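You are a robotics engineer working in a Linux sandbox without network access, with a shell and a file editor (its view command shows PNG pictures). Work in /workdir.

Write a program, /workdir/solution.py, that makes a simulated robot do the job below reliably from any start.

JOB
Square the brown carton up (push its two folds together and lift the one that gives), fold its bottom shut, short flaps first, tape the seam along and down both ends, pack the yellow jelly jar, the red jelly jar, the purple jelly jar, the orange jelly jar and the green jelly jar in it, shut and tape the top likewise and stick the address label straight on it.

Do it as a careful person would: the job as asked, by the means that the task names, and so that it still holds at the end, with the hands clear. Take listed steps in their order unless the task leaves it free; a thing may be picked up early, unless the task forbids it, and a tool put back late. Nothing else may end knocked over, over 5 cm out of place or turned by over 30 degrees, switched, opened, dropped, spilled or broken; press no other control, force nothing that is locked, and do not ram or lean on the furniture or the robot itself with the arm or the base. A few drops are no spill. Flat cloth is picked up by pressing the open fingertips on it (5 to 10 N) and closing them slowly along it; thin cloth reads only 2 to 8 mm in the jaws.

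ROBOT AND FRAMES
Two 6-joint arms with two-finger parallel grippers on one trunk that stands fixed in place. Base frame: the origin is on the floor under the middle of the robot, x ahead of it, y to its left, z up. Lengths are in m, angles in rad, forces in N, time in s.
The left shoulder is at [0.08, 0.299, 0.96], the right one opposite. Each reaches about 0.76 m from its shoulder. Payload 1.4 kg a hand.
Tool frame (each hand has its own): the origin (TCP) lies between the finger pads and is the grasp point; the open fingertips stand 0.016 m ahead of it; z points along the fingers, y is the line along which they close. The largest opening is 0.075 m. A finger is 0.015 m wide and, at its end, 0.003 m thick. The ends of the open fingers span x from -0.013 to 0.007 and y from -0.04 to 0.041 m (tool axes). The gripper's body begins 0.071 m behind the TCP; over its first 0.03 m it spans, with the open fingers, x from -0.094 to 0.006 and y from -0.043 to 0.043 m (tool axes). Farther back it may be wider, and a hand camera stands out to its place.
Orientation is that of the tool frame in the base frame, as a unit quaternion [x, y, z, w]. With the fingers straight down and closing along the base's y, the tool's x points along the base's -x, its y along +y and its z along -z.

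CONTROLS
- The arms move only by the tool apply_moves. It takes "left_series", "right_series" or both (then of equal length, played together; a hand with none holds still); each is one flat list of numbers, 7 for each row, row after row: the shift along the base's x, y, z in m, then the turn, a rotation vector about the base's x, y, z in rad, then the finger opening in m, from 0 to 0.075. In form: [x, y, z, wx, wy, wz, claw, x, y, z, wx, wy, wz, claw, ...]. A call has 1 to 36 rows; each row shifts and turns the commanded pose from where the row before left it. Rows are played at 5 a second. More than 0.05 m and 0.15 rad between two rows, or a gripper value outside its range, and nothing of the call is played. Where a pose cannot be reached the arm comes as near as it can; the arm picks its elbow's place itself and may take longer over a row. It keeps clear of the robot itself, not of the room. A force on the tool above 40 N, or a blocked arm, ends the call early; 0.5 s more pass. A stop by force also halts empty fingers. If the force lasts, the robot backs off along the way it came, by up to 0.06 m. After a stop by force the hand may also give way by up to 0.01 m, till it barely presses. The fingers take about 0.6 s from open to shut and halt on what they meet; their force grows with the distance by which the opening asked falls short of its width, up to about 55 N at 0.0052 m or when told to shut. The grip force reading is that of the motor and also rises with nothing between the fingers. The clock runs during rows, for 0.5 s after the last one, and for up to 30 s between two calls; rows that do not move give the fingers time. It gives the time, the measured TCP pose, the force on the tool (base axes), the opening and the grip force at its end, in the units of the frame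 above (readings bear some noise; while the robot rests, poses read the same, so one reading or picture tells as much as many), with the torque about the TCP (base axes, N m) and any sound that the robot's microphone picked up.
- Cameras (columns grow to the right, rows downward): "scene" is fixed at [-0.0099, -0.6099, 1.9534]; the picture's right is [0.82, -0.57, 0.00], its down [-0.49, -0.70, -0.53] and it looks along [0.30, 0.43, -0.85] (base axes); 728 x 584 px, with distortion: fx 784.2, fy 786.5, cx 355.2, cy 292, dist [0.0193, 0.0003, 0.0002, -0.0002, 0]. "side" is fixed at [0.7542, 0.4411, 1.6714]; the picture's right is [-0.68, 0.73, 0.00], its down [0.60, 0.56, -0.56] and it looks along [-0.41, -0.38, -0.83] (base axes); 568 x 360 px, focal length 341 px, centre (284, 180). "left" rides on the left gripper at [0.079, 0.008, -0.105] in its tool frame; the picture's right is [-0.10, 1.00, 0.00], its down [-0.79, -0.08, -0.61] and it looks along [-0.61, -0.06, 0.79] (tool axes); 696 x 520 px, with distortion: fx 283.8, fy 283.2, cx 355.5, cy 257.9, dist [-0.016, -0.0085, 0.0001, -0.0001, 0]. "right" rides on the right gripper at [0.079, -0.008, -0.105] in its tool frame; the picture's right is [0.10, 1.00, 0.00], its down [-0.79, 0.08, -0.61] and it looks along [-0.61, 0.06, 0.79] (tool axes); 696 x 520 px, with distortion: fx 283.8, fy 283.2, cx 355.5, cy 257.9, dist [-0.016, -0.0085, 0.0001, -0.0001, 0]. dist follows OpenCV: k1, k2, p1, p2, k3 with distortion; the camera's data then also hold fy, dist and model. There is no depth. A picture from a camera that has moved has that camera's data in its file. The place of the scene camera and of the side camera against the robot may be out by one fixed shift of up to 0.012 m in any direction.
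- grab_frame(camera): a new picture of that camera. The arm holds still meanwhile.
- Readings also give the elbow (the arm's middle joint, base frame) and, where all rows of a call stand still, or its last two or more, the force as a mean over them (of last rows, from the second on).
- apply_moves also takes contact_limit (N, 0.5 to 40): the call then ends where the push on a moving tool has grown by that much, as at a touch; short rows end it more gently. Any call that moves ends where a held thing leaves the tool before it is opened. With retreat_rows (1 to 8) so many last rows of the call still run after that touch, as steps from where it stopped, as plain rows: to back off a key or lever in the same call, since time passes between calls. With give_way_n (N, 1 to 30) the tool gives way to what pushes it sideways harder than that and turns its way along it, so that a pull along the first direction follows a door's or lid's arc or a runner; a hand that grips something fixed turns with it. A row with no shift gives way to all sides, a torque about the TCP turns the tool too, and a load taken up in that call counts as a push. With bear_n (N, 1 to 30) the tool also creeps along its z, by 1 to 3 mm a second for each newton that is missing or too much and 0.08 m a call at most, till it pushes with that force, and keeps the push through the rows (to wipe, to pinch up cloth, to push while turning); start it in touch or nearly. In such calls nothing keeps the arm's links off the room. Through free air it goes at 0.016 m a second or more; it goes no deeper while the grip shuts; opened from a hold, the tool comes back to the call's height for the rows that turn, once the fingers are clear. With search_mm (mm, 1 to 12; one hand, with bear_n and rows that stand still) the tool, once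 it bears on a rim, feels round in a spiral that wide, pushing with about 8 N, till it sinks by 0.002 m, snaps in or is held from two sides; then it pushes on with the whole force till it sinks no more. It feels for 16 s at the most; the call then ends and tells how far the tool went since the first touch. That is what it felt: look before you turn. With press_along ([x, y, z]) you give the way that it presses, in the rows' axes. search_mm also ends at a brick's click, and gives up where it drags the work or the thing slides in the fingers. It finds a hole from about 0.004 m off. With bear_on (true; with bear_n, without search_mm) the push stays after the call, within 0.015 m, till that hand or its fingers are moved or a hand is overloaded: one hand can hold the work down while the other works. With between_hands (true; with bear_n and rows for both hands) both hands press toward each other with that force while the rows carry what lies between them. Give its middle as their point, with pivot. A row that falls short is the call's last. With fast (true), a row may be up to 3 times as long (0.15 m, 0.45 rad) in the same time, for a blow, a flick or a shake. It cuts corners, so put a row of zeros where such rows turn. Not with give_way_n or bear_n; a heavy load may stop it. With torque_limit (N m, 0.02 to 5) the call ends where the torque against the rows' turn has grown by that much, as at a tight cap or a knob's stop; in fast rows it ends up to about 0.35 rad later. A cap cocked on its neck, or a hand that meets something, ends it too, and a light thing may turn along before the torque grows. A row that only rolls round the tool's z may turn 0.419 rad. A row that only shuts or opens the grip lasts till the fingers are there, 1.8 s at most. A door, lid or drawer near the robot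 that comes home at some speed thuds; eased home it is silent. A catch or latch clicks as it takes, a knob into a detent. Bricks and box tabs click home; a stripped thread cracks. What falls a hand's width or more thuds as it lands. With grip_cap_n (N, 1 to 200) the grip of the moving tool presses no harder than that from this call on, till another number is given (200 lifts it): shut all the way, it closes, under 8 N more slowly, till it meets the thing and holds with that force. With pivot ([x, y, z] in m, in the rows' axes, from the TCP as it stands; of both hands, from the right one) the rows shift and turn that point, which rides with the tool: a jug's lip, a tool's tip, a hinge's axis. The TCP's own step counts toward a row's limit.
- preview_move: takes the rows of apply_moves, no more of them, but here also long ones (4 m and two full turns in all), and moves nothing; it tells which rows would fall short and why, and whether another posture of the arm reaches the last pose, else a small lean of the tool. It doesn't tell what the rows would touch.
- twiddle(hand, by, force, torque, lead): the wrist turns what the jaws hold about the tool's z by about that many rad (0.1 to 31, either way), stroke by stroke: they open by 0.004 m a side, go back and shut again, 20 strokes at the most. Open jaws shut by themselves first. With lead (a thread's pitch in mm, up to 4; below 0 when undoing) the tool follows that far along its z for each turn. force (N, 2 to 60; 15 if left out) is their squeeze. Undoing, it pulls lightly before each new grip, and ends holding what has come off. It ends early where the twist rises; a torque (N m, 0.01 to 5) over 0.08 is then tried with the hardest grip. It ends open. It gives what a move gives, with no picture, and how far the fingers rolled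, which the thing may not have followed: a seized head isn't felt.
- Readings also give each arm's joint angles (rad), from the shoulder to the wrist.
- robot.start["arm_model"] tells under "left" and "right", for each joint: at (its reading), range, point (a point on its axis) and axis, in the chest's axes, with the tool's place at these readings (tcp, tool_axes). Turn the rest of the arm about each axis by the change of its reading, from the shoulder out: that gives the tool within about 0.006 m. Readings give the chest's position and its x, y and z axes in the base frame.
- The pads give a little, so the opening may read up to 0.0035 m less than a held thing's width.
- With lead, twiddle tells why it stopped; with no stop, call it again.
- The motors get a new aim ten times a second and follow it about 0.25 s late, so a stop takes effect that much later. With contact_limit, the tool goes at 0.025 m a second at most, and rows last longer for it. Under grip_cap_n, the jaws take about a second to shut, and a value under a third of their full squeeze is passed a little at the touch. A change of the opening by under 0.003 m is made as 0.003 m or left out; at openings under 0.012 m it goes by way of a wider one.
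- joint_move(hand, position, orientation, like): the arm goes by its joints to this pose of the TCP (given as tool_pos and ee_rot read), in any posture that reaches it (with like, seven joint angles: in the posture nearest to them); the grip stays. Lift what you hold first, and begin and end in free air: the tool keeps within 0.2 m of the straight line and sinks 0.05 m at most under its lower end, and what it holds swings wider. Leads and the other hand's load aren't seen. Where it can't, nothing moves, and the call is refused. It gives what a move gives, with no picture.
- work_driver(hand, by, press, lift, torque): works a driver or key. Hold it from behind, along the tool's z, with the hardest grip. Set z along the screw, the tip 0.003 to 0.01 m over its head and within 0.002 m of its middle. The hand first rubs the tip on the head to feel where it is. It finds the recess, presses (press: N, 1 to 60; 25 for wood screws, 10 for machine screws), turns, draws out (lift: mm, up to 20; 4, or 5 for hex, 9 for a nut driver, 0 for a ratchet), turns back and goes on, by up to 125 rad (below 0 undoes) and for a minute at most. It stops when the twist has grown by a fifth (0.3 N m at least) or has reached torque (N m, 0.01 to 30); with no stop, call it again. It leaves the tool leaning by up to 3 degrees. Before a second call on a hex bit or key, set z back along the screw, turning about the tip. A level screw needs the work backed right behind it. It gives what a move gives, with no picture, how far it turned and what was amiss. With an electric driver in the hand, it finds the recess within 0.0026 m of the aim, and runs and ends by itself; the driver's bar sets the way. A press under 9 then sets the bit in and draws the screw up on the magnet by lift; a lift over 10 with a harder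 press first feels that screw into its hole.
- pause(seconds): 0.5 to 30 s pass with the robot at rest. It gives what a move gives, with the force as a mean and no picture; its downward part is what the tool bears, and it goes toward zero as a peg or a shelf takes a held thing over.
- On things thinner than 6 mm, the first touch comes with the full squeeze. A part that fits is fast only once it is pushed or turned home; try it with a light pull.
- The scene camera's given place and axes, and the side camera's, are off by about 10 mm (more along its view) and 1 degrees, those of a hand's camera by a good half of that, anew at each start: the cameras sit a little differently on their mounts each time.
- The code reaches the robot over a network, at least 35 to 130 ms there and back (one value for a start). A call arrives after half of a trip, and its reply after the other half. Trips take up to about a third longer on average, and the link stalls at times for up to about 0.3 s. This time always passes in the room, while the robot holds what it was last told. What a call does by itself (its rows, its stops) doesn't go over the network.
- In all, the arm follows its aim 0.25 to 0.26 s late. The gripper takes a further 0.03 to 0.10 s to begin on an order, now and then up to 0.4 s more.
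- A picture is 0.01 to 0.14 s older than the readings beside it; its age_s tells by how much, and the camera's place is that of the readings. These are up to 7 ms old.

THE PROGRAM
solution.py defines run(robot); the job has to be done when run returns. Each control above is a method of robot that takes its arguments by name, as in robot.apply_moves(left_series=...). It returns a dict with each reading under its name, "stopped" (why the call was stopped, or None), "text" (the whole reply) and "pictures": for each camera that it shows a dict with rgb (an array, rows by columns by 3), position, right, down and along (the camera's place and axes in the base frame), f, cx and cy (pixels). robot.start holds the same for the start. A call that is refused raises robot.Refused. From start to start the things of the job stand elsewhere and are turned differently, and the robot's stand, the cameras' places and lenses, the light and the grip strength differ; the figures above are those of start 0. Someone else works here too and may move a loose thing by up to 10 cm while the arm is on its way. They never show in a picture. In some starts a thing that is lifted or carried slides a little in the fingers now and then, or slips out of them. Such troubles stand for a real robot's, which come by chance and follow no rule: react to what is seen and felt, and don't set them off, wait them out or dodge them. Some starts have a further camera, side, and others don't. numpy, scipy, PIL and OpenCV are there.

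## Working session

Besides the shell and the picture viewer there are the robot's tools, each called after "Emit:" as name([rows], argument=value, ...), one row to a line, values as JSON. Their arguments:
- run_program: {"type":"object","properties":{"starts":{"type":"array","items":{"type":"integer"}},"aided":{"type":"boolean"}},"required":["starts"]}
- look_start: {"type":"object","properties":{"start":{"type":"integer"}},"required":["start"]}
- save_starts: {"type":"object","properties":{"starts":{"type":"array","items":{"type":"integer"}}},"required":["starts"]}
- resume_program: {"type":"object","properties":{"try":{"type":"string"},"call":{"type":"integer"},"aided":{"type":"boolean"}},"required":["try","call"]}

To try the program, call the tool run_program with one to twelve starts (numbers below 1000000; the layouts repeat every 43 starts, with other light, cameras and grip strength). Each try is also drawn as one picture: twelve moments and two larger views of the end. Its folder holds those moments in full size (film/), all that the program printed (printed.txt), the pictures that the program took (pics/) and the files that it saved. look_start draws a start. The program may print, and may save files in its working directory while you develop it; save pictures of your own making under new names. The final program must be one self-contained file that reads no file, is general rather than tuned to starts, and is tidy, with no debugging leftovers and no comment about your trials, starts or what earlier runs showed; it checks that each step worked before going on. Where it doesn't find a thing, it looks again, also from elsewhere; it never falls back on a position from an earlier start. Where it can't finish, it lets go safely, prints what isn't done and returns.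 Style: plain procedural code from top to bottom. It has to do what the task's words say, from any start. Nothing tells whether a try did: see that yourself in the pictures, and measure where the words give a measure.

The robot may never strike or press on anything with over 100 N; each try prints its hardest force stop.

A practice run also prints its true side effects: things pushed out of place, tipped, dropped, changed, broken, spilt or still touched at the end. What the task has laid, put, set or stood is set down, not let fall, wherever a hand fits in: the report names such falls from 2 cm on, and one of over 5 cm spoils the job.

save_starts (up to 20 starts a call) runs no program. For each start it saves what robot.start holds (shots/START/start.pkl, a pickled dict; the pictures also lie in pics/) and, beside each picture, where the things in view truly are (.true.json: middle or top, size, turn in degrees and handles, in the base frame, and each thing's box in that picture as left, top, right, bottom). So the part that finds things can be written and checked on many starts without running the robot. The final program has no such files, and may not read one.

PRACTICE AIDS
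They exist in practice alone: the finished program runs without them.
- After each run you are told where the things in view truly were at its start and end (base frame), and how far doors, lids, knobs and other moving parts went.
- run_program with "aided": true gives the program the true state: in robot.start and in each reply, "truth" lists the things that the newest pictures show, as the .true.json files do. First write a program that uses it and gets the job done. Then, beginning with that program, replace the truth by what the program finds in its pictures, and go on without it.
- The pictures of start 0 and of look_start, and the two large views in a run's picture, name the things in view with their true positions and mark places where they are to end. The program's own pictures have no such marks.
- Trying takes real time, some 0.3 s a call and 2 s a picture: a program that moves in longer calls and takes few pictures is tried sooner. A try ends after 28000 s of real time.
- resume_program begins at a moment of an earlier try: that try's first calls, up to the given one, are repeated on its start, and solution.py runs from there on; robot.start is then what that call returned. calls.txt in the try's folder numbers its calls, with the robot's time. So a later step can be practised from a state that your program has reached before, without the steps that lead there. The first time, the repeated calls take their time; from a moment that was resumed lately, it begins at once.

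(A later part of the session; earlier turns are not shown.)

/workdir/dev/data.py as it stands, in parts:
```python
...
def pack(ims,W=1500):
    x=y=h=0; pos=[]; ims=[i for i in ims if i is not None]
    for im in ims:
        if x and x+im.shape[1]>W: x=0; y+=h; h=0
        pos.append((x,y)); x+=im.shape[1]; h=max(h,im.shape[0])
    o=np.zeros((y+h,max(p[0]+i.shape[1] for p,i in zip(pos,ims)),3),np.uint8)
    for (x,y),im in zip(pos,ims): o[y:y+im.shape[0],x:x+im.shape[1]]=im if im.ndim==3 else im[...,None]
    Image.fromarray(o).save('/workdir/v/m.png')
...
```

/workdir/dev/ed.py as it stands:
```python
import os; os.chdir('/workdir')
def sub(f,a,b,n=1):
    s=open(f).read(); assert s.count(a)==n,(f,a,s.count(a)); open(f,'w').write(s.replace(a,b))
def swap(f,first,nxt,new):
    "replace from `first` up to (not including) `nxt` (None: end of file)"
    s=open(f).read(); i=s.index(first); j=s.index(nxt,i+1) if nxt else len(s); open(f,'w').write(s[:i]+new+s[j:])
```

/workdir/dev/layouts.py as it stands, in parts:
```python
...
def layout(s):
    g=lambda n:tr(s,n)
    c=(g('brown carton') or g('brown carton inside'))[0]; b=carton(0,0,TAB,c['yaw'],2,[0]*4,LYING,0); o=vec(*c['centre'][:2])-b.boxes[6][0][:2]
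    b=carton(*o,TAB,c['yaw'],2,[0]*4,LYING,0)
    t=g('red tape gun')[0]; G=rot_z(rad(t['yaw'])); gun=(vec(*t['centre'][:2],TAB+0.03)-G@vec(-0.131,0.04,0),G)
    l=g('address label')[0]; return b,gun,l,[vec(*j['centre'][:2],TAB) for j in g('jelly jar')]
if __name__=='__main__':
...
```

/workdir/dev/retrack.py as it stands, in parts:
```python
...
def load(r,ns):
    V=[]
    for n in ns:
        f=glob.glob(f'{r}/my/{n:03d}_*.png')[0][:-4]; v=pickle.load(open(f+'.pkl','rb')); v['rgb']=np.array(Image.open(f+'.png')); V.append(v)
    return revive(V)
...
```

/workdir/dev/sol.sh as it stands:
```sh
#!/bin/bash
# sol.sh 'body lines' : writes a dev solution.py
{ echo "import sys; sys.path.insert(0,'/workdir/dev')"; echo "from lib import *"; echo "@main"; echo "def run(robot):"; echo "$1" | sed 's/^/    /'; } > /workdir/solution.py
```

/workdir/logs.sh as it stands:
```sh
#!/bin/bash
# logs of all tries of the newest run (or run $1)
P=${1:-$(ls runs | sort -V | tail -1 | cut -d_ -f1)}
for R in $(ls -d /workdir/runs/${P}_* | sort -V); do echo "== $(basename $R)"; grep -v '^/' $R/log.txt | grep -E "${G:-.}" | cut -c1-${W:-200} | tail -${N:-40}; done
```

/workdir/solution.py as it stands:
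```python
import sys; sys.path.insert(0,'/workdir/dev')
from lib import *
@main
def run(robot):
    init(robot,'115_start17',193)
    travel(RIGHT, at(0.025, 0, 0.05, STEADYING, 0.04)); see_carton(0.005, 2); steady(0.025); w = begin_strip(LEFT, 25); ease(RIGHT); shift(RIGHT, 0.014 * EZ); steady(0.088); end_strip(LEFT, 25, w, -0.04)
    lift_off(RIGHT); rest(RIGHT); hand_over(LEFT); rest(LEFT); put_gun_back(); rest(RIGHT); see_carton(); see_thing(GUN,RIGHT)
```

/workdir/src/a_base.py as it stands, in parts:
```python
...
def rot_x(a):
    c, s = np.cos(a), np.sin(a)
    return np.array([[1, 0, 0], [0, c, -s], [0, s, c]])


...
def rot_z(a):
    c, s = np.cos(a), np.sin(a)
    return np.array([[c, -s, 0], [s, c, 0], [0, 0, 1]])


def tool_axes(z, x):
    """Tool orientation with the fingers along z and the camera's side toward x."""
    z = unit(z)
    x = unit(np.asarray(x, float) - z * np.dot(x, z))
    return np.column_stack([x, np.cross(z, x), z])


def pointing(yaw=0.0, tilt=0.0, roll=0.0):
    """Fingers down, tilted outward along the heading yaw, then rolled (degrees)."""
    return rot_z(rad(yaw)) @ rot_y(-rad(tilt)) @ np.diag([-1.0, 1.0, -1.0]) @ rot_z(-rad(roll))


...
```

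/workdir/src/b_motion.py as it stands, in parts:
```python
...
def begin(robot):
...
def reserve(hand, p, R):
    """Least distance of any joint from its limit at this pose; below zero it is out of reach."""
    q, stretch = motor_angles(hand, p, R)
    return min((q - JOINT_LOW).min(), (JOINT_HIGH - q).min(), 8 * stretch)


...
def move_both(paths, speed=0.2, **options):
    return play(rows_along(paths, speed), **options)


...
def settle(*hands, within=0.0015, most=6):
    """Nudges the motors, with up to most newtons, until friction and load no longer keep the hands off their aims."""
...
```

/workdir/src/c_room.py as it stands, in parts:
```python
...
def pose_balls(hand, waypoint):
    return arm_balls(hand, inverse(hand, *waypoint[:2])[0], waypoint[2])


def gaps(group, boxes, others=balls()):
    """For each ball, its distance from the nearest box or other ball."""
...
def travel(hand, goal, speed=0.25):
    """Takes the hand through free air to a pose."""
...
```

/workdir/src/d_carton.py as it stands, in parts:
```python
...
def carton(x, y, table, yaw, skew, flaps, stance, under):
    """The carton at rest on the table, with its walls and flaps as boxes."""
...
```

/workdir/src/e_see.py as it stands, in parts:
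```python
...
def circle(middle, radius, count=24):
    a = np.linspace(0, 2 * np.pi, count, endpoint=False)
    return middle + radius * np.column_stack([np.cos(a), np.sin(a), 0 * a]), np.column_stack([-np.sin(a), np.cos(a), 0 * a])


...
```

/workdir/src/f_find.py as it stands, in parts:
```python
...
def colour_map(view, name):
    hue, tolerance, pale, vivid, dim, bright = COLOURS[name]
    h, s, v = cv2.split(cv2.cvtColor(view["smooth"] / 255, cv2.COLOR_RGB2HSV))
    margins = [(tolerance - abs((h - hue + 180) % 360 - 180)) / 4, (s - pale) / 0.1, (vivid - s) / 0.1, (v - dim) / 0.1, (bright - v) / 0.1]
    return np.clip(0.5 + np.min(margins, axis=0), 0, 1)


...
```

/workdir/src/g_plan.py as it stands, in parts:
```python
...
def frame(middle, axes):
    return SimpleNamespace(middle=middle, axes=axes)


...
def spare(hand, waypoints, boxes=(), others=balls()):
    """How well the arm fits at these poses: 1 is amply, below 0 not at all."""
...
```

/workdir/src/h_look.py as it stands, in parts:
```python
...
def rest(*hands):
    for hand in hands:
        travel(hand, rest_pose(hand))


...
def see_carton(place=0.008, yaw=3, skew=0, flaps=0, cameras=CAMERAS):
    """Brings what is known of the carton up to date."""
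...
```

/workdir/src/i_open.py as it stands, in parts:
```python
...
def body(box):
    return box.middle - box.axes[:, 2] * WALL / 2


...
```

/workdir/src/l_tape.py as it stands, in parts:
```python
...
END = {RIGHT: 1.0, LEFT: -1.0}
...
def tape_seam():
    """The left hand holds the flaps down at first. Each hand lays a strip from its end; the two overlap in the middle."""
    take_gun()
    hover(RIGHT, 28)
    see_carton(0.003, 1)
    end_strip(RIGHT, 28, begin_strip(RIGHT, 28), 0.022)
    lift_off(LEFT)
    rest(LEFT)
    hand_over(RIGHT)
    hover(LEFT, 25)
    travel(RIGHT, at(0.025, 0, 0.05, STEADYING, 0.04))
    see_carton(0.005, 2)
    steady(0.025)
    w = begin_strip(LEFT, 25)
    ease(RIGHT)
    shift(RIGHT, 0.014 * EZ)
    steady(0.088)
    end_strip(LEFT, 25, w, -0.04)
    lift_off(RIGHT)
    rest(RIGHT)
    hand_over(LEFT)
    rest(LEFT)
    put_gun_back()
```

```bash
cd /workdir && grep -h -A7 "^def sqgrip\|^def squeeze" dev/*.py runs/096*/solution.py | cut -c1-200 | head -20; cat lay.py | head -20; python3 - <<'E'
import sys; sys.path.insert(0,'dev')
from layouts import *
import collections
ims=[];k=420
P=lambda p:(int((0.66-p[1])*k),int((0.76-p[0])*k))
im=np.full((int(0.54*k),int(1.32*k),3),255,np.uint8); im2=im.copy()
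col={'yellow':(220,200,0),'red':(255,0,0),'purple':(130,0,160),'orange':(255,130,0),'green':(0,160,0)}
from data import *
out={}
for s in range(43):
    st=pickle.load(open(f'/workdir/shots/{s}/start.pkl','rb')); b,gun,l,J=layout(s)
    T_=json.load(open(glob.glob(f'/workdir/shots/{s}/pics/*scene.true.json')[0])); T_=T_ if isinstance(T_,list) else T_['things']
    rgb=st['pictures']['scene']['rgb']; names={}
    js=[t for t in T_ if t['name']=='jelly jar']
    for t in js:
        l_,t_,r_,b_=t['box']; c=rgb[int(t_+(b_-t_)*0.28),(l_+r_)//2].astype(np.float32)[None,None]/255
        v={'smooth':c*255}; sc={n:float(colour_map(v,n)[0,0]) for n in JARS}; n=max(sc,key=sc.get); names[n]=t['centre'][:2]
        cv2.circle(im,P(t['centre']),3,col[n],-1)
    out[s]=(len(J),len(js),names)
    cv2.circle(im2,P(l['centre']),2,(0,0,255),-1); cv2.line(im2,P(l['centre']),P(vec(*l['centre'])-rot_z(rad(l['yaw']+90))@EX*0.057),(0,0,255))
    cv2.line(im2,P(gun[0]),P(gun[0]+gun[1]@vec(-0.285,0.03,0)),(255,0,0))
for i in (im,im2):
    for y in (0.3,-0.3):
        for r in (0.3,0.4,0.5,0.6): cv2.circle(i,P((0.06,y)),int(r*k),(200,200,200))
    cv2.polylines(i,[cv2.convexHull(np.array([P(vec(.43,.03,0)+rot_z(rad(-120))@(c*vec(.11,.075,0))) for c in CORNERS]))],True,(0,0,0),1)
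pack([im,im2],1200); pickle.dump(out,open('/workdir/cache/jarnames.pk','wb')); print([(s,v[0],v[1],len(v[2])) for s,v in out.items() if len(v[2])<5])
E
```

```text
import json,glob,pickle,numpy as np
def things(s):
    T={}
    for f in glob.glob(f'/workdir/shots/{s}/pics/*.true.json'):
        for t in json.load(open(f))['things']:
            T[(t['name'],tuple(t.get('centre',t.get('top'))))]=t
    return list(T.values())
if __name__=='__main__':
  names=set()
  for s in range(43):
    T=things(s)
    d=pickle.load(open(f'shots/{s}/start.pkl','rb'))
    g=lambda n:[t for t in T if t['name']==n]
    f=lambda n:' '.join('(%.2f,%.2f,%d)'%(*(t.get('centre') or t.get('top'))[:2],t['yaw']) for t in g(n))
    names|={t['name'] for t in T}
    print(s,'C',f('brown carton') or 'i'+f('brown carton inside'),'G',f('red tape gun'),'L',f('address label'),'J',' '.join('(%.2f,%.2f)'%tuple(t['centre'][:2]) for t in g('jelly jar')),'S' if 'side' in d['pictures'] else '-', d['pictures']['scene']['position'].round(1), 'z',g('jelly jar')[0]['foot_top_z'][0])
  print(names)Traceback (most recent call last):
  File "<stdin>", line 16, in <module>
KeyError: 'box'
```

View /workdir/v/m.png

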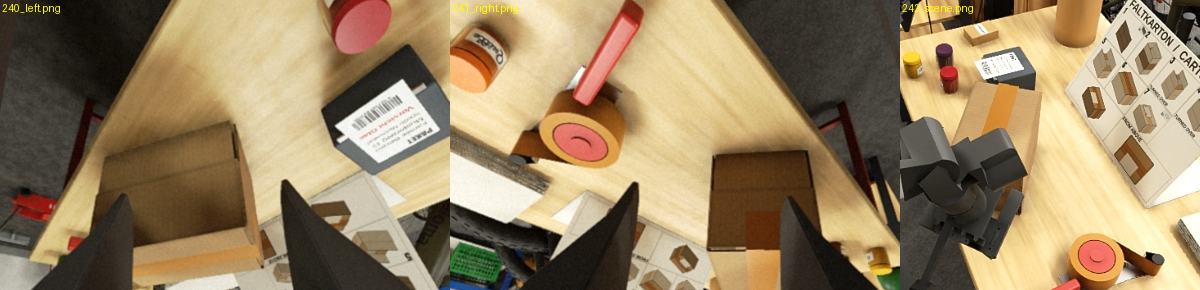

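```bash
cd /workdir && cat > dev/t.py <<'E'
import sys; sys.path.insert(0,'/workdir/dev')
from layouts import *
k=420
P=lambda p:(int((0.66-p[1])*k),int((0.76-p[0])*k))
im=np.full((int(0.54*k),int(1.32*k),3),255,np.uint8); im2=im.copy()
col={'yellow':(220,200,0),'red':(255,0,0),'purple':(130,0,160),'orange':(255,130,0),'green':(0,160,0)}
out={}
for s in range(43):
    st=pickle.load(open(f'/workdir/shots/{s}/start.pkl','rb')); b,gun,l,J=layout(s); names={}
    for cam in ('scene','side','left','right'):
        if cam not in st['pictures']: continue
        T_=json.load(open(glob.glob(f'/workdir/shots/{s}/pics/*{cam}.true.json')[0]))['things']; rgb=st['pictures'][cam]['rgb']
        for t in T_:
            if t['name']!='jelly jar' or 'box' not in t: continue
            l_,t_,r_,b_=np.maximum(t['box'],0); c=rgb[t_:b_,l_:r_].astype(np.float32)
            if c.size<30: continue
            for n in JARS: names.setdefault(tuple(t['centre'][:2]),{}).setdefault(n,[]).append(float((colour_map({'smooth':c},n)>0.9).mean())*(0.6 if n in('orange','yellow') else 1))
    from scipy.optimize import linear_sum_assignment as lsa
    keys=list(names); M=np.array([[np.mean(names[k_][n]) for n in JARS] for k_ in keys]); a,c=lsa(-M)
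    out[s]={JARS[j]:keys[i] for i,j in zip(a,c)}
    for n,p in out[s].items(): cv2.circle(im,P(p),3,col[n],-1)
    cv2.circle(im2,P(l['centre']),2,(0,0,255),-1); cv2.line(im2,P(l['centre']),P(vec(*l['centre'])-rot_z(rad(l['yaw']+90))@EX*0.057),(0,0,255))
    cv2.line(im2,P(gun[0]),P(gun[0]+gun[1]@vec(-0.285,0.03,0)),(255,0,0))
for i in (im,im2):
    for y in (0.3,-0.3):
        for r in (0.3,0.4,0.5,0.6): cv2.circle(i,P((0.06,y)),int(r*k),(200,200,200))
    cv2.polylines(i,[cv2.convexHull(np.array([P(vec(.43,.03,0)+rot_z(rad(-120))@(c*vec(.11,.075,0))) for c in CORNERS]))],True,(0,0,0),1)
pack([im,im2],1200); pickle.dump(out,open('/workdir/cache/jarnames.pk','wb')); print([(s,len(v)) for s,v in out.items() if len(v)<5])
E
python3 dev/t.py
```

```text
Traceback (most recent call last):
  File "/workdir/dev/t.py", line 9, in <module>
    st=pickle.load(open(f'/workdir/shots/{s}/start.pkl','rb')); b,gun,l,J=layout(s); names={}
                                                                          ~~~~~~^^^
  File "/workdir/dev/layouts.py", line 8, in layout
    t=g('red tape gun')[0]; G=rot_z(rad(t['yaw'])); gun=(vec(*t['centre'][:2],TAB+0.03)-G@vec(-0.131,0.04,0),G)
      ~~~~~~~~~~~~~~~~~^^^
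IndexError: list index out of range
```

```bash
cd /workdir && python3 - <<'E'
import sys; sys.path.insert(0,'dev')
from ed import *
sub('dev/layouts.py',"t=g('red tape gun')[0]; G","t=(g('red tape gun') or [dict(yaw=0,centre=(0.5,-0.3))])[0]; G")
sub('dev/layouts.py',"-G@vec(-0.131,0.04,0)","-G@vec(-0.1383,0.0499,0)")
E
python3 dev/t.py
```

```text
Traceback (most recent call last):
  File "/workdir/dev/t.py", line 9, in <module>
    st=pickle.load(open(f'/workdir/shots/{s}/start.pkl','rb')); b,gun,l,J=layout(s); names={}
                                                                          ~~~~~~^^^
  File "/workdir/dev/layouts.py", line 6, in layout
    c=(g('brown carton') or g('brown carton inside'))[0]; b=carton(0,0,TAB,c['yaw'],2,[0]*4,LYING,0); o=vec(*c['centre'][:2])-b.boxes[6][0][:2]
                                                                                                             ~^^^^^^^^^^
KeyError: 'centre'
```

```bash
cd /workdir && python3 - <<'E'
import sys; sys.path.insert(0,'dev')
from ed import *
sub('dev/layouts.py',"o=vec(*c['centre'][:2])-b","o=vec(*(c.get('centre') or vec(*c['top'])+rot_z(rad(c['yaw']+90))@vec(0.045,0,0))[:2])-b")
sub('dev/layouts.py',"l=g('address label')[0];","l=(g('address label') or [dict(yaw=-90,centre=(0.55,0.3,0.815))])[0];")
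E
python3 dev/t.py
```

```text
[]
```

View /workdir/v/m.png

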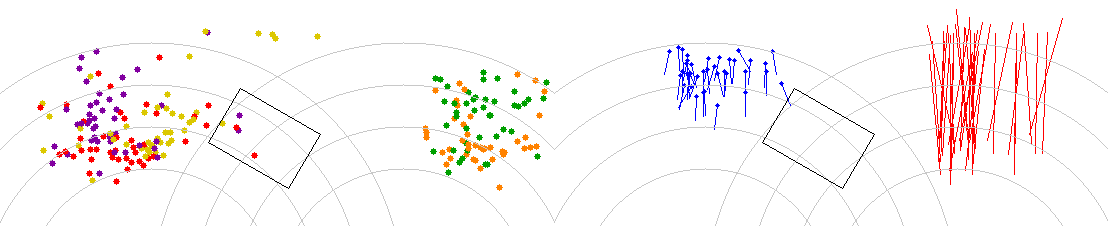

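```bash
cd /workdir && cat > src/m_turn.py <<'E'


# ---------------------------------------------------------------- turning the carton over

SQUEEZE, PLACE, YAW = 7, (0.43, 0.03), -120


def squeezing(centre, axes, gap=0.0, press=0.0):
    """Both hands' fingertips on the middles of the end walls of a carton that is placed like this."""
    waypoints = {}
    for hand, lean, spin in ((LEFT, 80, 0), (RIGHT, 76, 270)):
        out, along = END[hand] * EX, vec(0, np.sin(rad(lean)), -np.cos(rad(lean)))
        R = tool_axes(along * np.cos(rad(40)) - out * np.sin(rad(40)), -out) @ rot_z(rad(spin))
        waypoints[hand] = on(frame(centre, axes), out * (HALF_LENGTH + CARD + 0.003 + gap), R, 0.0, -press * out)
    return waypoints


def together(*steps, speed):
    return move_both({h: [step[h] for step in steps] for h in HANDS}, speed)


def tip_over():
    """Takes the carton between both hands and lays it down with its open end toward the robot."""
    def tipped(pitch, x, y, height, yaw, gap=0.0, press=SQUEEZE):
        return squeezing(vec(x, y, S.table + height), rot_z(rad(yaw)) @ rot_x(-rad(pitch)), gap, press)

    for hand, goal in squeezing(body(S.box) + 0.03 * EZ, S.box.axes, 0.04).items():
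        travel(hand, goal)
    see_carton(0.005, 2)
    centre, axes, yaw = body(S.box), S.box.axes, S.box.yaw
    together(squeezing(centre, axes, 0.02), speed=0.1)
    settle(*HANDS)
    together(squeezing(centre, axes), *[squeezing(centre, axes, 0, SQUEEZE)] * 2, speed=0.04)
    together(tipped(0, *centre[:2], 0.18, yaw), tipped(22, 0.44, 0.02, 0.2, (yaw - 100) / 2), tipped(45, 0.44, 0, 0.2, -100),
             tipped(68, 0.43, 0, 0.19, -92), tipped(90, 0.435, 0, 0.15, -90), tipped(90, 0.435, 0, 0.078, -90), speed=0.06)
    together(*[tipped(90, 0.435, 0, z, -90, gap, 0) for z, gap in ((0.078, 0), (0.078, 0.02), (0.16, 0.04))], speed=0.05)
    S.box = carton(0.435 - WALL / 2, 0, S.table, -90, 90, [0] * 4, LYING, 90)
    rest(*HANDS)
    see_carton(0.012, 6)
E
sed -i 's/begin_strip(RIGHT, 28), 0.022)/begin_strip(RIGHT, 28), 0.012)/; s/end_strip(LEFT, 25, w, -0.04)/end_strip(LEFT, 25, w, -0.048)/' src/l_tape.py
dev/sol.sh "init(robot,'114_start17',151); tape_seam()"; python3 dev/dry.py
dev/sol.sh "init(robot,'116_start17',244); tip_over(); stand_up(PLACE,YAW); let_go_of_flap(RIGHT); rest(RIGHT); see_carton(0.005,2,0,2)"; python3 dev/dry.py
```

```text
end 151 139
close.r[O-17 B-15] roll.r[O-6 ] roll.l[O-6 ] lift_off.l[r0.10 ] travel.l[r0.11 ] hand_over.l[O-18 ] close.l[O-17 ] hand_over.r[O-18 ]
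end 244 52
travel.r[r0.10 ] together.r[r0.09 ]
```

Emit:
resume_program(try="runs/116_start17", call=244, aided=true)

```text
start 17: the program ran to its end; ended at 538 s after 41 calls; force stops 0; side effects: none; picture: runs/117_start17/film.png
truly, at the start (base frame, m): brown carton middle [0.445, 0.085, 0.742], turned -90.0 degrees; jelly jar middle [0.331, 0.439, 0.772], turned 65.0 degrees; brown carton inside top [0.4, 0.085, 0.818], turned -90.0 degrees; jelly jar middle [0.409, 0.342, 0.772], turned -115.0 degrees; jelly jar middle [0.426, 0.441, 0.772], turned -154.0 degrees; jelly jar middle [0.51, -0.43, 0.772], turned -110.0 degrees; jelly jar middle [0.369, -0.496, 0.772], turned 27.0 degrees; address label middle [0.54, 0.305, 0.815], turned -90.0 degrees; red tape gun middle [0.489, -0.303, 0.769], turned 5.0 degrees; parcel twine middle [0.61, -0.49, 0.778], turned -90.0 degrees; brown carton right bottom flap middle [0.36, -0.1, 0.744], turned to -0.0 degrees (shut 90.0, open 0.0); gift tag box middle [0.57, 0.535, 0.755], turned -82.0 degrees; brown carton right wall middle [0.445, -0.1, 0.744], turned to 2.0 degrees (shut 90.0, open 0.0); brown carton back bottom flap middle [0.356, -0.065, 0.751], turned to 0.0 degrees (shut 90.0, open 0.0); brown carton back wall middle [0.445, -0.065, 0.751], turned to 178.0 degrees (shut 90.0, open 0.0); label feeder middle [0.566, 0.305, 0.777], turned -90.0 degrees
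truly, at the end (base frame, m): brown carton middle [0.488, -0.018, 0.792], turned -123.0 degrees; jelly jar middle [0.331, 0.439, 0.772], turned 65.0 degrees; jelly jar middle [0.409, 0.342, 0.772], turned -115.0 degrees; jelly jar middle [0.426, 0.441, 0.772], turned -154.0 degrees; jelly jar middle [0.51, -0.43, 0.772], turned -110.0 degrees; jelly jar middle [0.369, -0.496, 0.772], turned 27.0 degrees; address label middle [0.54, 0.305, 0.815], turned -90.0 degrees; brown carton back top flap middle [0.357, 0.062, 0.881], turned to 0.4 degrees (shut 90.0, open 0.0); brown carton right top flap middle [0.362, -0.072, 0.877], turned to 0.5 degrees (shut 90.0, open 0.0); brown carton left top flap middle [0.483, 0.117, 0.877], turned to -0.5 degrees (shut 90.0, open 0.0); brown carton back wall middle [0.357, 0.063, 0.792], turned to 91.1 degrees (shut 90.0, open 0.0); brown carton right wall middle [0.362, -0.072, 0.792], turned to 88.9 degrees (shut 90.0, open 0.0); brown carton left wall middle [0.482, 0.117, 0.792], turned to 88.9 degrees (shut 90.0, open 0.0); red tape gun middle [0.485, -0.302, 0.769], turned 6.0 degrees; brown carton back bottom flap middle [0.389, 0.042, 0.742], turned to 90.2 degrees (shut 90.0, open 0.0); brown carton left bottom flap middle [0.462, 0.084, 0.746], turned to 89.9 degrees (shut 90.0, open 0.0)
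truly, parts that move: brown carton right bottom flap turns from 90 (shut) to 0 (open) degrees: -0 at the start, -0 to 90 on the way, 89.9 at the end; brown carton right wall turns from 90 (shut) to 0 (open) degrees: 2 at the start, 2 to 89 on the way, 88.9 at the end; brown carton back bottom flap turns from 90 (shut) to 0 (open) degrees: 0 at the start, 0 to 90.3 on the way, 90.2 at the end; brown carton back wall turns from 90 (shut) to 0 (open) degrees: 178 at the start, 91 to 178 on the way, 91.1 at the end; brown carton front bottom flap turns from 90 (shut) to 0 (open) degrees: 90.3 at the start, 90.2 to 90.3 on the way, 90.2 at the end; brown carton left bottom flap turns from 90 (shut) to 0 (open) degrees: 90 at the start, 89.9 to 90 on the way, 89.9 at the end; brown carton right top flap turns from 90 (shut) to 0 (open) degrees: 0.6 at the start, 0.5 to 0.6 on the way, 0.5 at the end; brown carton back top flap turns from 90 (shut) to 0 (open) degrees: 0.3 at the start, 0.3 to 0.4 on the way, 0.4 at the end
```

```bash
cd /workdir && ./logs.sh
```

```text
== 117_start17
249: see 0.57 (0.438,0.036) t0 y-121 s87 [90 90 93 90] | err[-1 1 2] y1.2 s-2 t90 bb90 fb90 lb90 rb90 rw89
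262: see 0.68 (0.381,-0.002) t1 y-90 s90 [0 0 0 0] | err[1 2 1] y0.3 s-1 t180 lb90 rb90 rw89
265: see 0.72 (0.383,-0.005) t1 y-89 s90 [-1 3 0 0] | err[4 3 -1] y0.9 s-1 t180 fb90 rb90 rw89
268: flap 0.0026 55.9
278: see 0.56 (0.434,0.036) t-0 y-121 s90 [-2 6 1 2] | err[-3 0 -2] y0.7 s-1 t90 fb90 rb90 rw89
285: see 0.64 (0.431,0.036) t-0 y-121 s90 [ 0 7 1 -5] | err[2 0 3] y0.2 s-1 t90 bb90 lb90 rw89
end 285 536
```

```bash
cd /workdir && cat > dev/t.py <<'E'
import sys; sys.path.insert(0,'/workdir/dev')
from lib import *
class F: start=pickle.load(open('/workdir/shots/17/start.pkl','rb'))
begin(F); S.table=0.734
def jg(p,R,claw): return p+0.056*EZ-0.008*R[:,2]+0.003*R[:,0],R,claw,NO_PUSH
def val(hand,u,w,hd,t):
    b=S.box; R=b.axes@pointing(hd,t); foot=b.middle+b.axes@vec(u,w,-WALL+0.004)
    ws=[jg(foot,R,0.056),jg(foot+0.07*EZ,R,0.047)]
    r=min(reserve(hand,*x[:2]) for x in ws)
    if r<0.08: return -1,r
    g=pose_balls(hand,ws[0]); return gaps(g,b.boxes).min(),r
for x,y,yaw in ((0.43,0.03,-120),(0.41,0.02,-120),(0.41,0.0,-105),(0.40,0,-90)):
    S.box=carton(x,y,S.table,yaw,90,[0]*4,STANDING,90); print(x,y,yaw)
    for u,w in ((-0.075,-0.012),(0.075,-0.012),(-0.075,0.02),(0.075,0.02),(0,-0.042),(0,0.042),(-0.04,0.042),(0.04,0.042),(-0.04,-0.042),(0.04,-0.042),(0,0)):
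        o=''
        for hand in HANDS:
            v,hd,t=max((val(hand,u,w,hd,t),hd,t) for hd in range(-180,180,15) for t in range(-24,25,6))
            o+=f' {hand[0]} {v[0]*1000:4.0f} r{v[1]:.2f} h{hd:4d} t{t:3d} |'
        print(f'  {u:6.3f} {w:6.3f}',o)
E
python3 dev/t.py
```

```text
0.43 0.03 -120
  -0.075 -0.012  l    4 r0.37 h   0 t-12 | r  -17 r0.08 h-180 t 24 |
   0.075 -0.012  l    4 r0.38 h-180 t-12 | r    1 r0.81 h-180 t 18 |
  -0.075  0.020  l    1 r0.33 h -15 t-12 | r -1000 r0.06 h -75 t-24 |
   0.075  0.020  l    2 r0.13 h-165 t-18 | r   -0 r0.20 h-150 t -6 |
   0.000 -0.042  l   -0 r0.33 h  90 t  0 | r    3 r0.20 h  75 t-12 |
   0.000  0.042  l   -9 r0.26 h -30 t-24 | r    3 r0.23 h -90 t-12 |
  -0.040  0.042  l   -9 r0.17 h -30 t-24 | r  -14 r0.18 h 135 t 24 |
   0.040  0.042  l  -14 r0.16 h-165 t -6 | r    3 r0.34 h-105 t-12 |
  -0.040 -0.042  l   -0 r0.34 h  90 t  0 | r    0 r0.14 h  60 t-18 |
   0.040 -0.042  l   -0 r0.31 h  90 t  0 | r    1 r0.20 h  90 t-12 |
   0.000  0.000  l    9 r0.27 h   0 t -6 | r   -1 r0.12 h  75 t 24 |
0.41 0.02 -120
  -0.075 -0.012  l    4 r0.39 h   0 t-12 | r  -14 r0.18 h 135 t 24 |
   0.075 -0.012  l    4 r0.33 h-180 t-12 | r    1 r0.85 h-180 t 18 |
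  -0.075  0.020  l    1 r0.37 h -15 t-12 | r  -15 r0.18 h 150 t 24 |
   0.075  0.020  l    2 r0.09 h-165 t-18 | r    0 r0.17 h-150 t-12 |
   0.000 -0.042  l   -0 r0.36 h  90 t  0 | r    3 r0.30 h  75 t-12 |
   0.000  0.042  l   -9 r0.31 h -30 t-24 | r    3 r0.23 h-105 t-12 |
  -0.040  0.042  l   -9 r0.22 h -30 t-24 | r    3 r0.12 h -90 t-12 |
   0.040  0.042  l  -14 r0.12 h-165 t -6 | r    3 r0.40 h-105 t-12 |
  -0.040 -0.042  l   -0 r0.37 h  90 t  0 | r    3 r0.08 h  75 t-12 |
   0.040 -0.042  l   -0 r0.34 h  90 t  0 | r    1 r0.29 h  90 t-12 |
   0.000  0.000  l    9 r0.39 h-180 t -6 | r   -1 r0.17 h-105 t 24 |
0.41 0.0 -105
  -0.075 -0.012  l    4 r0.27 h   0 t-12 | r   -7 r0.09 h  30 t-18 |
   0.075 -0.012  l    5 r0.30 h 165 t-12 | r    4 r0.15 h-180 t-12 |
  -0.075  0.020  l    1 r0.31 h -15 t-12 | r  -15 r0.11 h 150 t 18 |
   0.075  0.020  l   -4 r0.09 h-180 t-24 | r    1 r0.18 h-165 t-12 |
   0.000 -0.042  l   -0 r0.32 h  90 t  0 | r   -0 r0.32 h  90 t  0 |
   0.000  0.042  l   -0 r0.29 h -45 t-18 | r    3 r0.23 h-105 t-12 |
  -0.040  0.042  l    2 r0.24 h -45 t-24 | r   -7 r0.12 h-105 t -6 |
   0.040  0.042  l  -12 r0.15 h -45 t-12 | r    3 r0.18 h-105 t-12 |
  -0.040 -0.042  l   -0 r0.37 h  90 t  0 | r   -0 r0.14 h  90 t  0 |
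   0.040 -0.042  l   -0 r0.24 h  90 t  0 | r   -0 r0.42 h  90 t  0 |
   0.000  0.000  l    9 r0.16 h-180 t -6 | r   -1 r0.09 h 165 t  0 |
0.4 0 -90
  -0.075 -0.012  l    4 r0.23 h   0 t-12 | r   -3 r0.11 h  30 t  6 |
   0.075 -0.012  l   -3 r0.11 h 150 t  6 | r    4 r0.23 h-180 t-12 |
  -0.075  0.020  l    1 r0.27 h -15 t-12 | r  -12 r0.14 h-180 t 18 |
   0.075  0.020  l  -12 r0.14 h   0 t 18 | r    1 r0.27 h-165 t-12 |
   0.000 -0.042  l   -0 r0.34 h  90 t  0 | r   -0 r0.34 h  90 t  0 |
   0.000  0.042  l    0 r0.29 h -60 t-18 | r    0 r0.29 h-120 t-18 |
  -0.040  0.042  l    0 r0.22 h -60 t-18 | r  -14 r0.50 h 135 t 24 |
   0.040  0.042  l  -14 r0.50 h  45 t 24 | r    0 r0.22 h-120 t-18 |
  -0.040 -0.042  l   -0 r0.42 h  90 t  0 | r   -0 r0.23 h  90 t  0 |
   0.040 -0.042  l   -0 r0.23 h  90 t  0 | r   -0 r0.42 h  90 t  0 |
   0.000  0.000  l   -1 r0.26 h -15 t  0 | r   -1 r0.26 h-165 t  0 |
```

```bash
cd /workdir && cat > dev/t.py <<'E'
import sys; sys.path.insert(0,'/workdir/dev')
from lib import *
class F: start=pickle.load(open('/workdir/shots/17/start.pkl','rb'))
begin(F); S.table=0.734
for x,y,yaw in ((0.43,0.03,-120),(0.41,0.02,-120),(0.41,-0.03,-120),(0.43,0.03,-135),(0.43,0.03,-150),(0.43,0.03,-90),(0.43,0.03,-60)):
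    b=S.box=carton(x,y,S.table,yaw,90,[90]*4,STANDING,90); print(x,y,yaw)
    for hd,sg in ((180,1),(0,-1)):
      for roll in (90,-90):
        o=''
        for t in (45,55,62,68):
            ws=[at(sg*(-0.07+0.1*np.cos(rad(a))),-0.03,0.004+0.1*np.sin(rad(a))+up,pointing(hd,t,roll)) for a,up in ((90-t+12,0.03),(6,0))]
            o+=f' t{t} {min(reserve(LEFT,*w[:2]) for w in ws):.2f}/{spare(LEFT,ws):.1f}'
        if '/1.0' in o or '/0.' in o: print('   ',hd,roll,o)
print('pickup')
for p in ((0.48,0.25),(0.52,0.12),(0.58,0.15),(0.6,0.4),(0.48,0.38)):
  for roll in (90,-90):
    print(p,roll,[round(min(spare(LEFT,[(vec(*p,S.table+0.075)-pointing(d,t,roll)@TIP,pointing(d,t,roll),0.03,NO_PUSH)]) for d in (-15,25)),1) for t in (45,55,62,68)])
E
python3 dev/t.py
```

```text
0.43 0.03 -120
0.41 0.02 -120
    0 90  t45 0.02/0.1 t55 -0.05/-10.4 t62 -0.14/-11.2 t68 -0.28/-12.3
0.41 -0.03 -120
    0 90  t45 0.02/0.2 t55 0.02/0.2 t62 -0.03/-10.2 t68 -0.13/-11.1
0.43 0.03 -135
0.43 0.03 -150
    180 -90  t45 0.43/1.0 t55 0.52/1.0 t62 0.45/1.0 t68 0.34/1.0
0.43 0.03 -90
    0 90  t45 0.73/1.0 t55 0.61/1.0 t62 0.49/1.0 t68 0.38/1.0
0.43 0.03 -60
    0 90  t45 0.79/1.0 t55 0.65/1.0 t62 0.57/1.0 t68 0.52/1.0
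    0 -90  t45 0.19/1.0 t55 0.23/1.0 t62 0.26/1.0 t68 0.30/1.0
pickup
(0.48, 0.25) 90 [np.float64(-10.1), np.float64(0.3), np.float64(0.7), 1]
(0.48, 0.25) -90 [1, 1, 1, np.float64(0.4)]
(0.52, 0.12) 90 [np.float64(-12.7), np.float64(-12.2), np.float64(-11.6), np.float64(-10.9)]
(0.52, 0.12) -90 [1, 1, 1, 1]
(0.58, 0.15) 90 [np.float64(-11.5), np.float64(-11.0), np.float64(-10.4), np.float64(0.3)]
(0.58, 0.15) -90 [1, 1, 1, 1]
(0.6, 0.4) 90 [1, 1, 1, 1]
(0.6, 0.4) -90 [1, 1, 1, 1]
(0.48, 0.38) 90 [1, 1, 1, np.float64(0.6)]
(0.48, 0.38) -90 [np.float64(1.0), 1, 1, 1]
```

```bash
cd /workdir && sed -n 1,75p src/e_see.py
```

```text
# ---------------------------------------------------------------- seeing

def project(view, points):
    """Pixels of points, and which of them the picture shows beside the arms."""
    local = (points - view["place"]) @ view["axes"]
    xy = local[..., :2] / np.maximum(local[..., 2:], 0.02)
    K, dist = lens(view)
    r2 = np.minimum((xy * xy).sum(-1, keepdims=True), 3)
    pixels = xy * (1 + dist[0] * r2 + dist[1] * r2 * r2) * (K[0, 0], K[1, 1]) + K[:2, 2]
    index = np.clip(pixels + 0.5, 0, np.array(view["free"].shape[::-1]) - 1).astype(int)
    return pixels, view["free"][index[..., 1], index[..., 0]] & (local[..., 2] > 0.03)


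def free_pixels(view):
    """Where neither the arms nor the picture's border are in the way."""
    free = np.zeros(view["rgb"].shape[:2], np.uint8)
    free[4:-4, 4:-4] = 1
    around = np.vstack([np.eye(3), -np.eye(3), CORNERS / np.sqrt(3)])
    outlines = [project(dict(view, free=free), ball[:3] + around * (ball[3] * 1.1 + 0.002))[0] for ball in view["arms"]
                if (ball[:3] - view["place"]) @ view["axes"][:, 2] > ball[3] + 0.02]
    if view["hand"] in HANDS:
        errors = S.errors[view["hand"]]
        tool = dict(view, place=view["mount"][0] + errors[6:9], axes=turn(errors[9:]) @ view["mount"][1], free=free)
        inner, outer = view["claw"] / 2 - 0.003, view["claw"] / 2 + 0.004
        finger = np.array([(0.009, inner, 0.017), (0.009, outer + 0.002, 0.017), (-0.012, inner, 0.017), (-0.09, inner, -0.04),
                           (-0.09, outer + 0.03, -0.04), (0.01, outer + 0.032, -0.038), (0.01, inner, -0.05), (0.01, outer + 0.03, -0.055)])
        palm = np.array([(x, y, z) for x in (-0.094, 0.01) for y in (-0.055, 0.055) for z in (-0.04, -0.085)])
        outlines += [project(tool, part)[0] for part in (finger, finger * (1, -1, 1), palm)]
    for outline in outlines:
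        cv2.fillConvexPoly(free, cv2.convexHull(outline.astype(np.int32)), 0)
    return free > 0


def sample(image, pixels):
    flat = pixels.reshape(-1, pixels.shape[-2], 2).astype(np.float32)
    return cv2.remap(image, flat, None, cv2.INTER_LINEAR).reshape(pixels.shape[:-1] + image.shape[2:])


def grid(low, high, z, step):
    x, y = np.meshgrid(np.arange(low[0], high[0], step), np.arange(low[1], high[1], step), indexing="ij")
    return np.stack([x, y, np.full_like(x, z)], -1)


def consensus(views, points, images):
    """For each point the median of the images over the views that show it; zero where none does."""
    layers, count = [], 0
    for view, image in zip(views, images):
        pixels, shown = project(view, points)
        layers.append(np.where(shown[..., None], sample(np.atleast_3d(image), pixels).reshape(*shown.shape, -1), np.inf).astype(np.float32))
        count = count + shown[None, ..., None]
    layers = np.sort(layers, axis=0)
    middle = np.take_along_axis(layers, np.maximum(count - 1, 0) // 2, 0) + np.take_along_axis(layers, count // 2, 0)
    return np.where(count > 0, middle / 2, 0)[0]


# An outline is a set of points on edges, the edges' directions, and boxes that can hide them.

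CORNERS = np.array([(a, b, c) for a in (-1, 1) for b in (-1, 1) for c in (-1, 1)], float)
ALONG_EDGE = np.array([-0.75, -0.45, -0.15, 0.15, 0.45, 0.75])
EDGE_POINTS = np.array([np.roll([t, a, b], k) for k in range(3) for a in (-1, 1) for b in (-1, 1) for t in ALONG_EDGE])
EDGE_WAYS = np.repeat(np.eye(3), 4 * len(ALONG_EDGE), axis=0)


def box_edges(boxes, sides=2):
    count = 4 * len(ALONG_EDGE) * sides
    return (np.vstack([m + (EDGE_POINTS[:count] * half) @ A.T for m, A, half in boxes]),
            np.vstack([EDGE_WAYS[:count] @ A.T for _, A, _ in boxes]))


def circle(middle, radius, count=24):
    a = np.linspace(0, 2 * np.pi, count, endpoint=False)
    return middle + radius * np.column_stack([np.cos(a), np.sin(a), 0 * a]), np.column_stack([-np.sin(a), np.cos(a), 0 * a])
```

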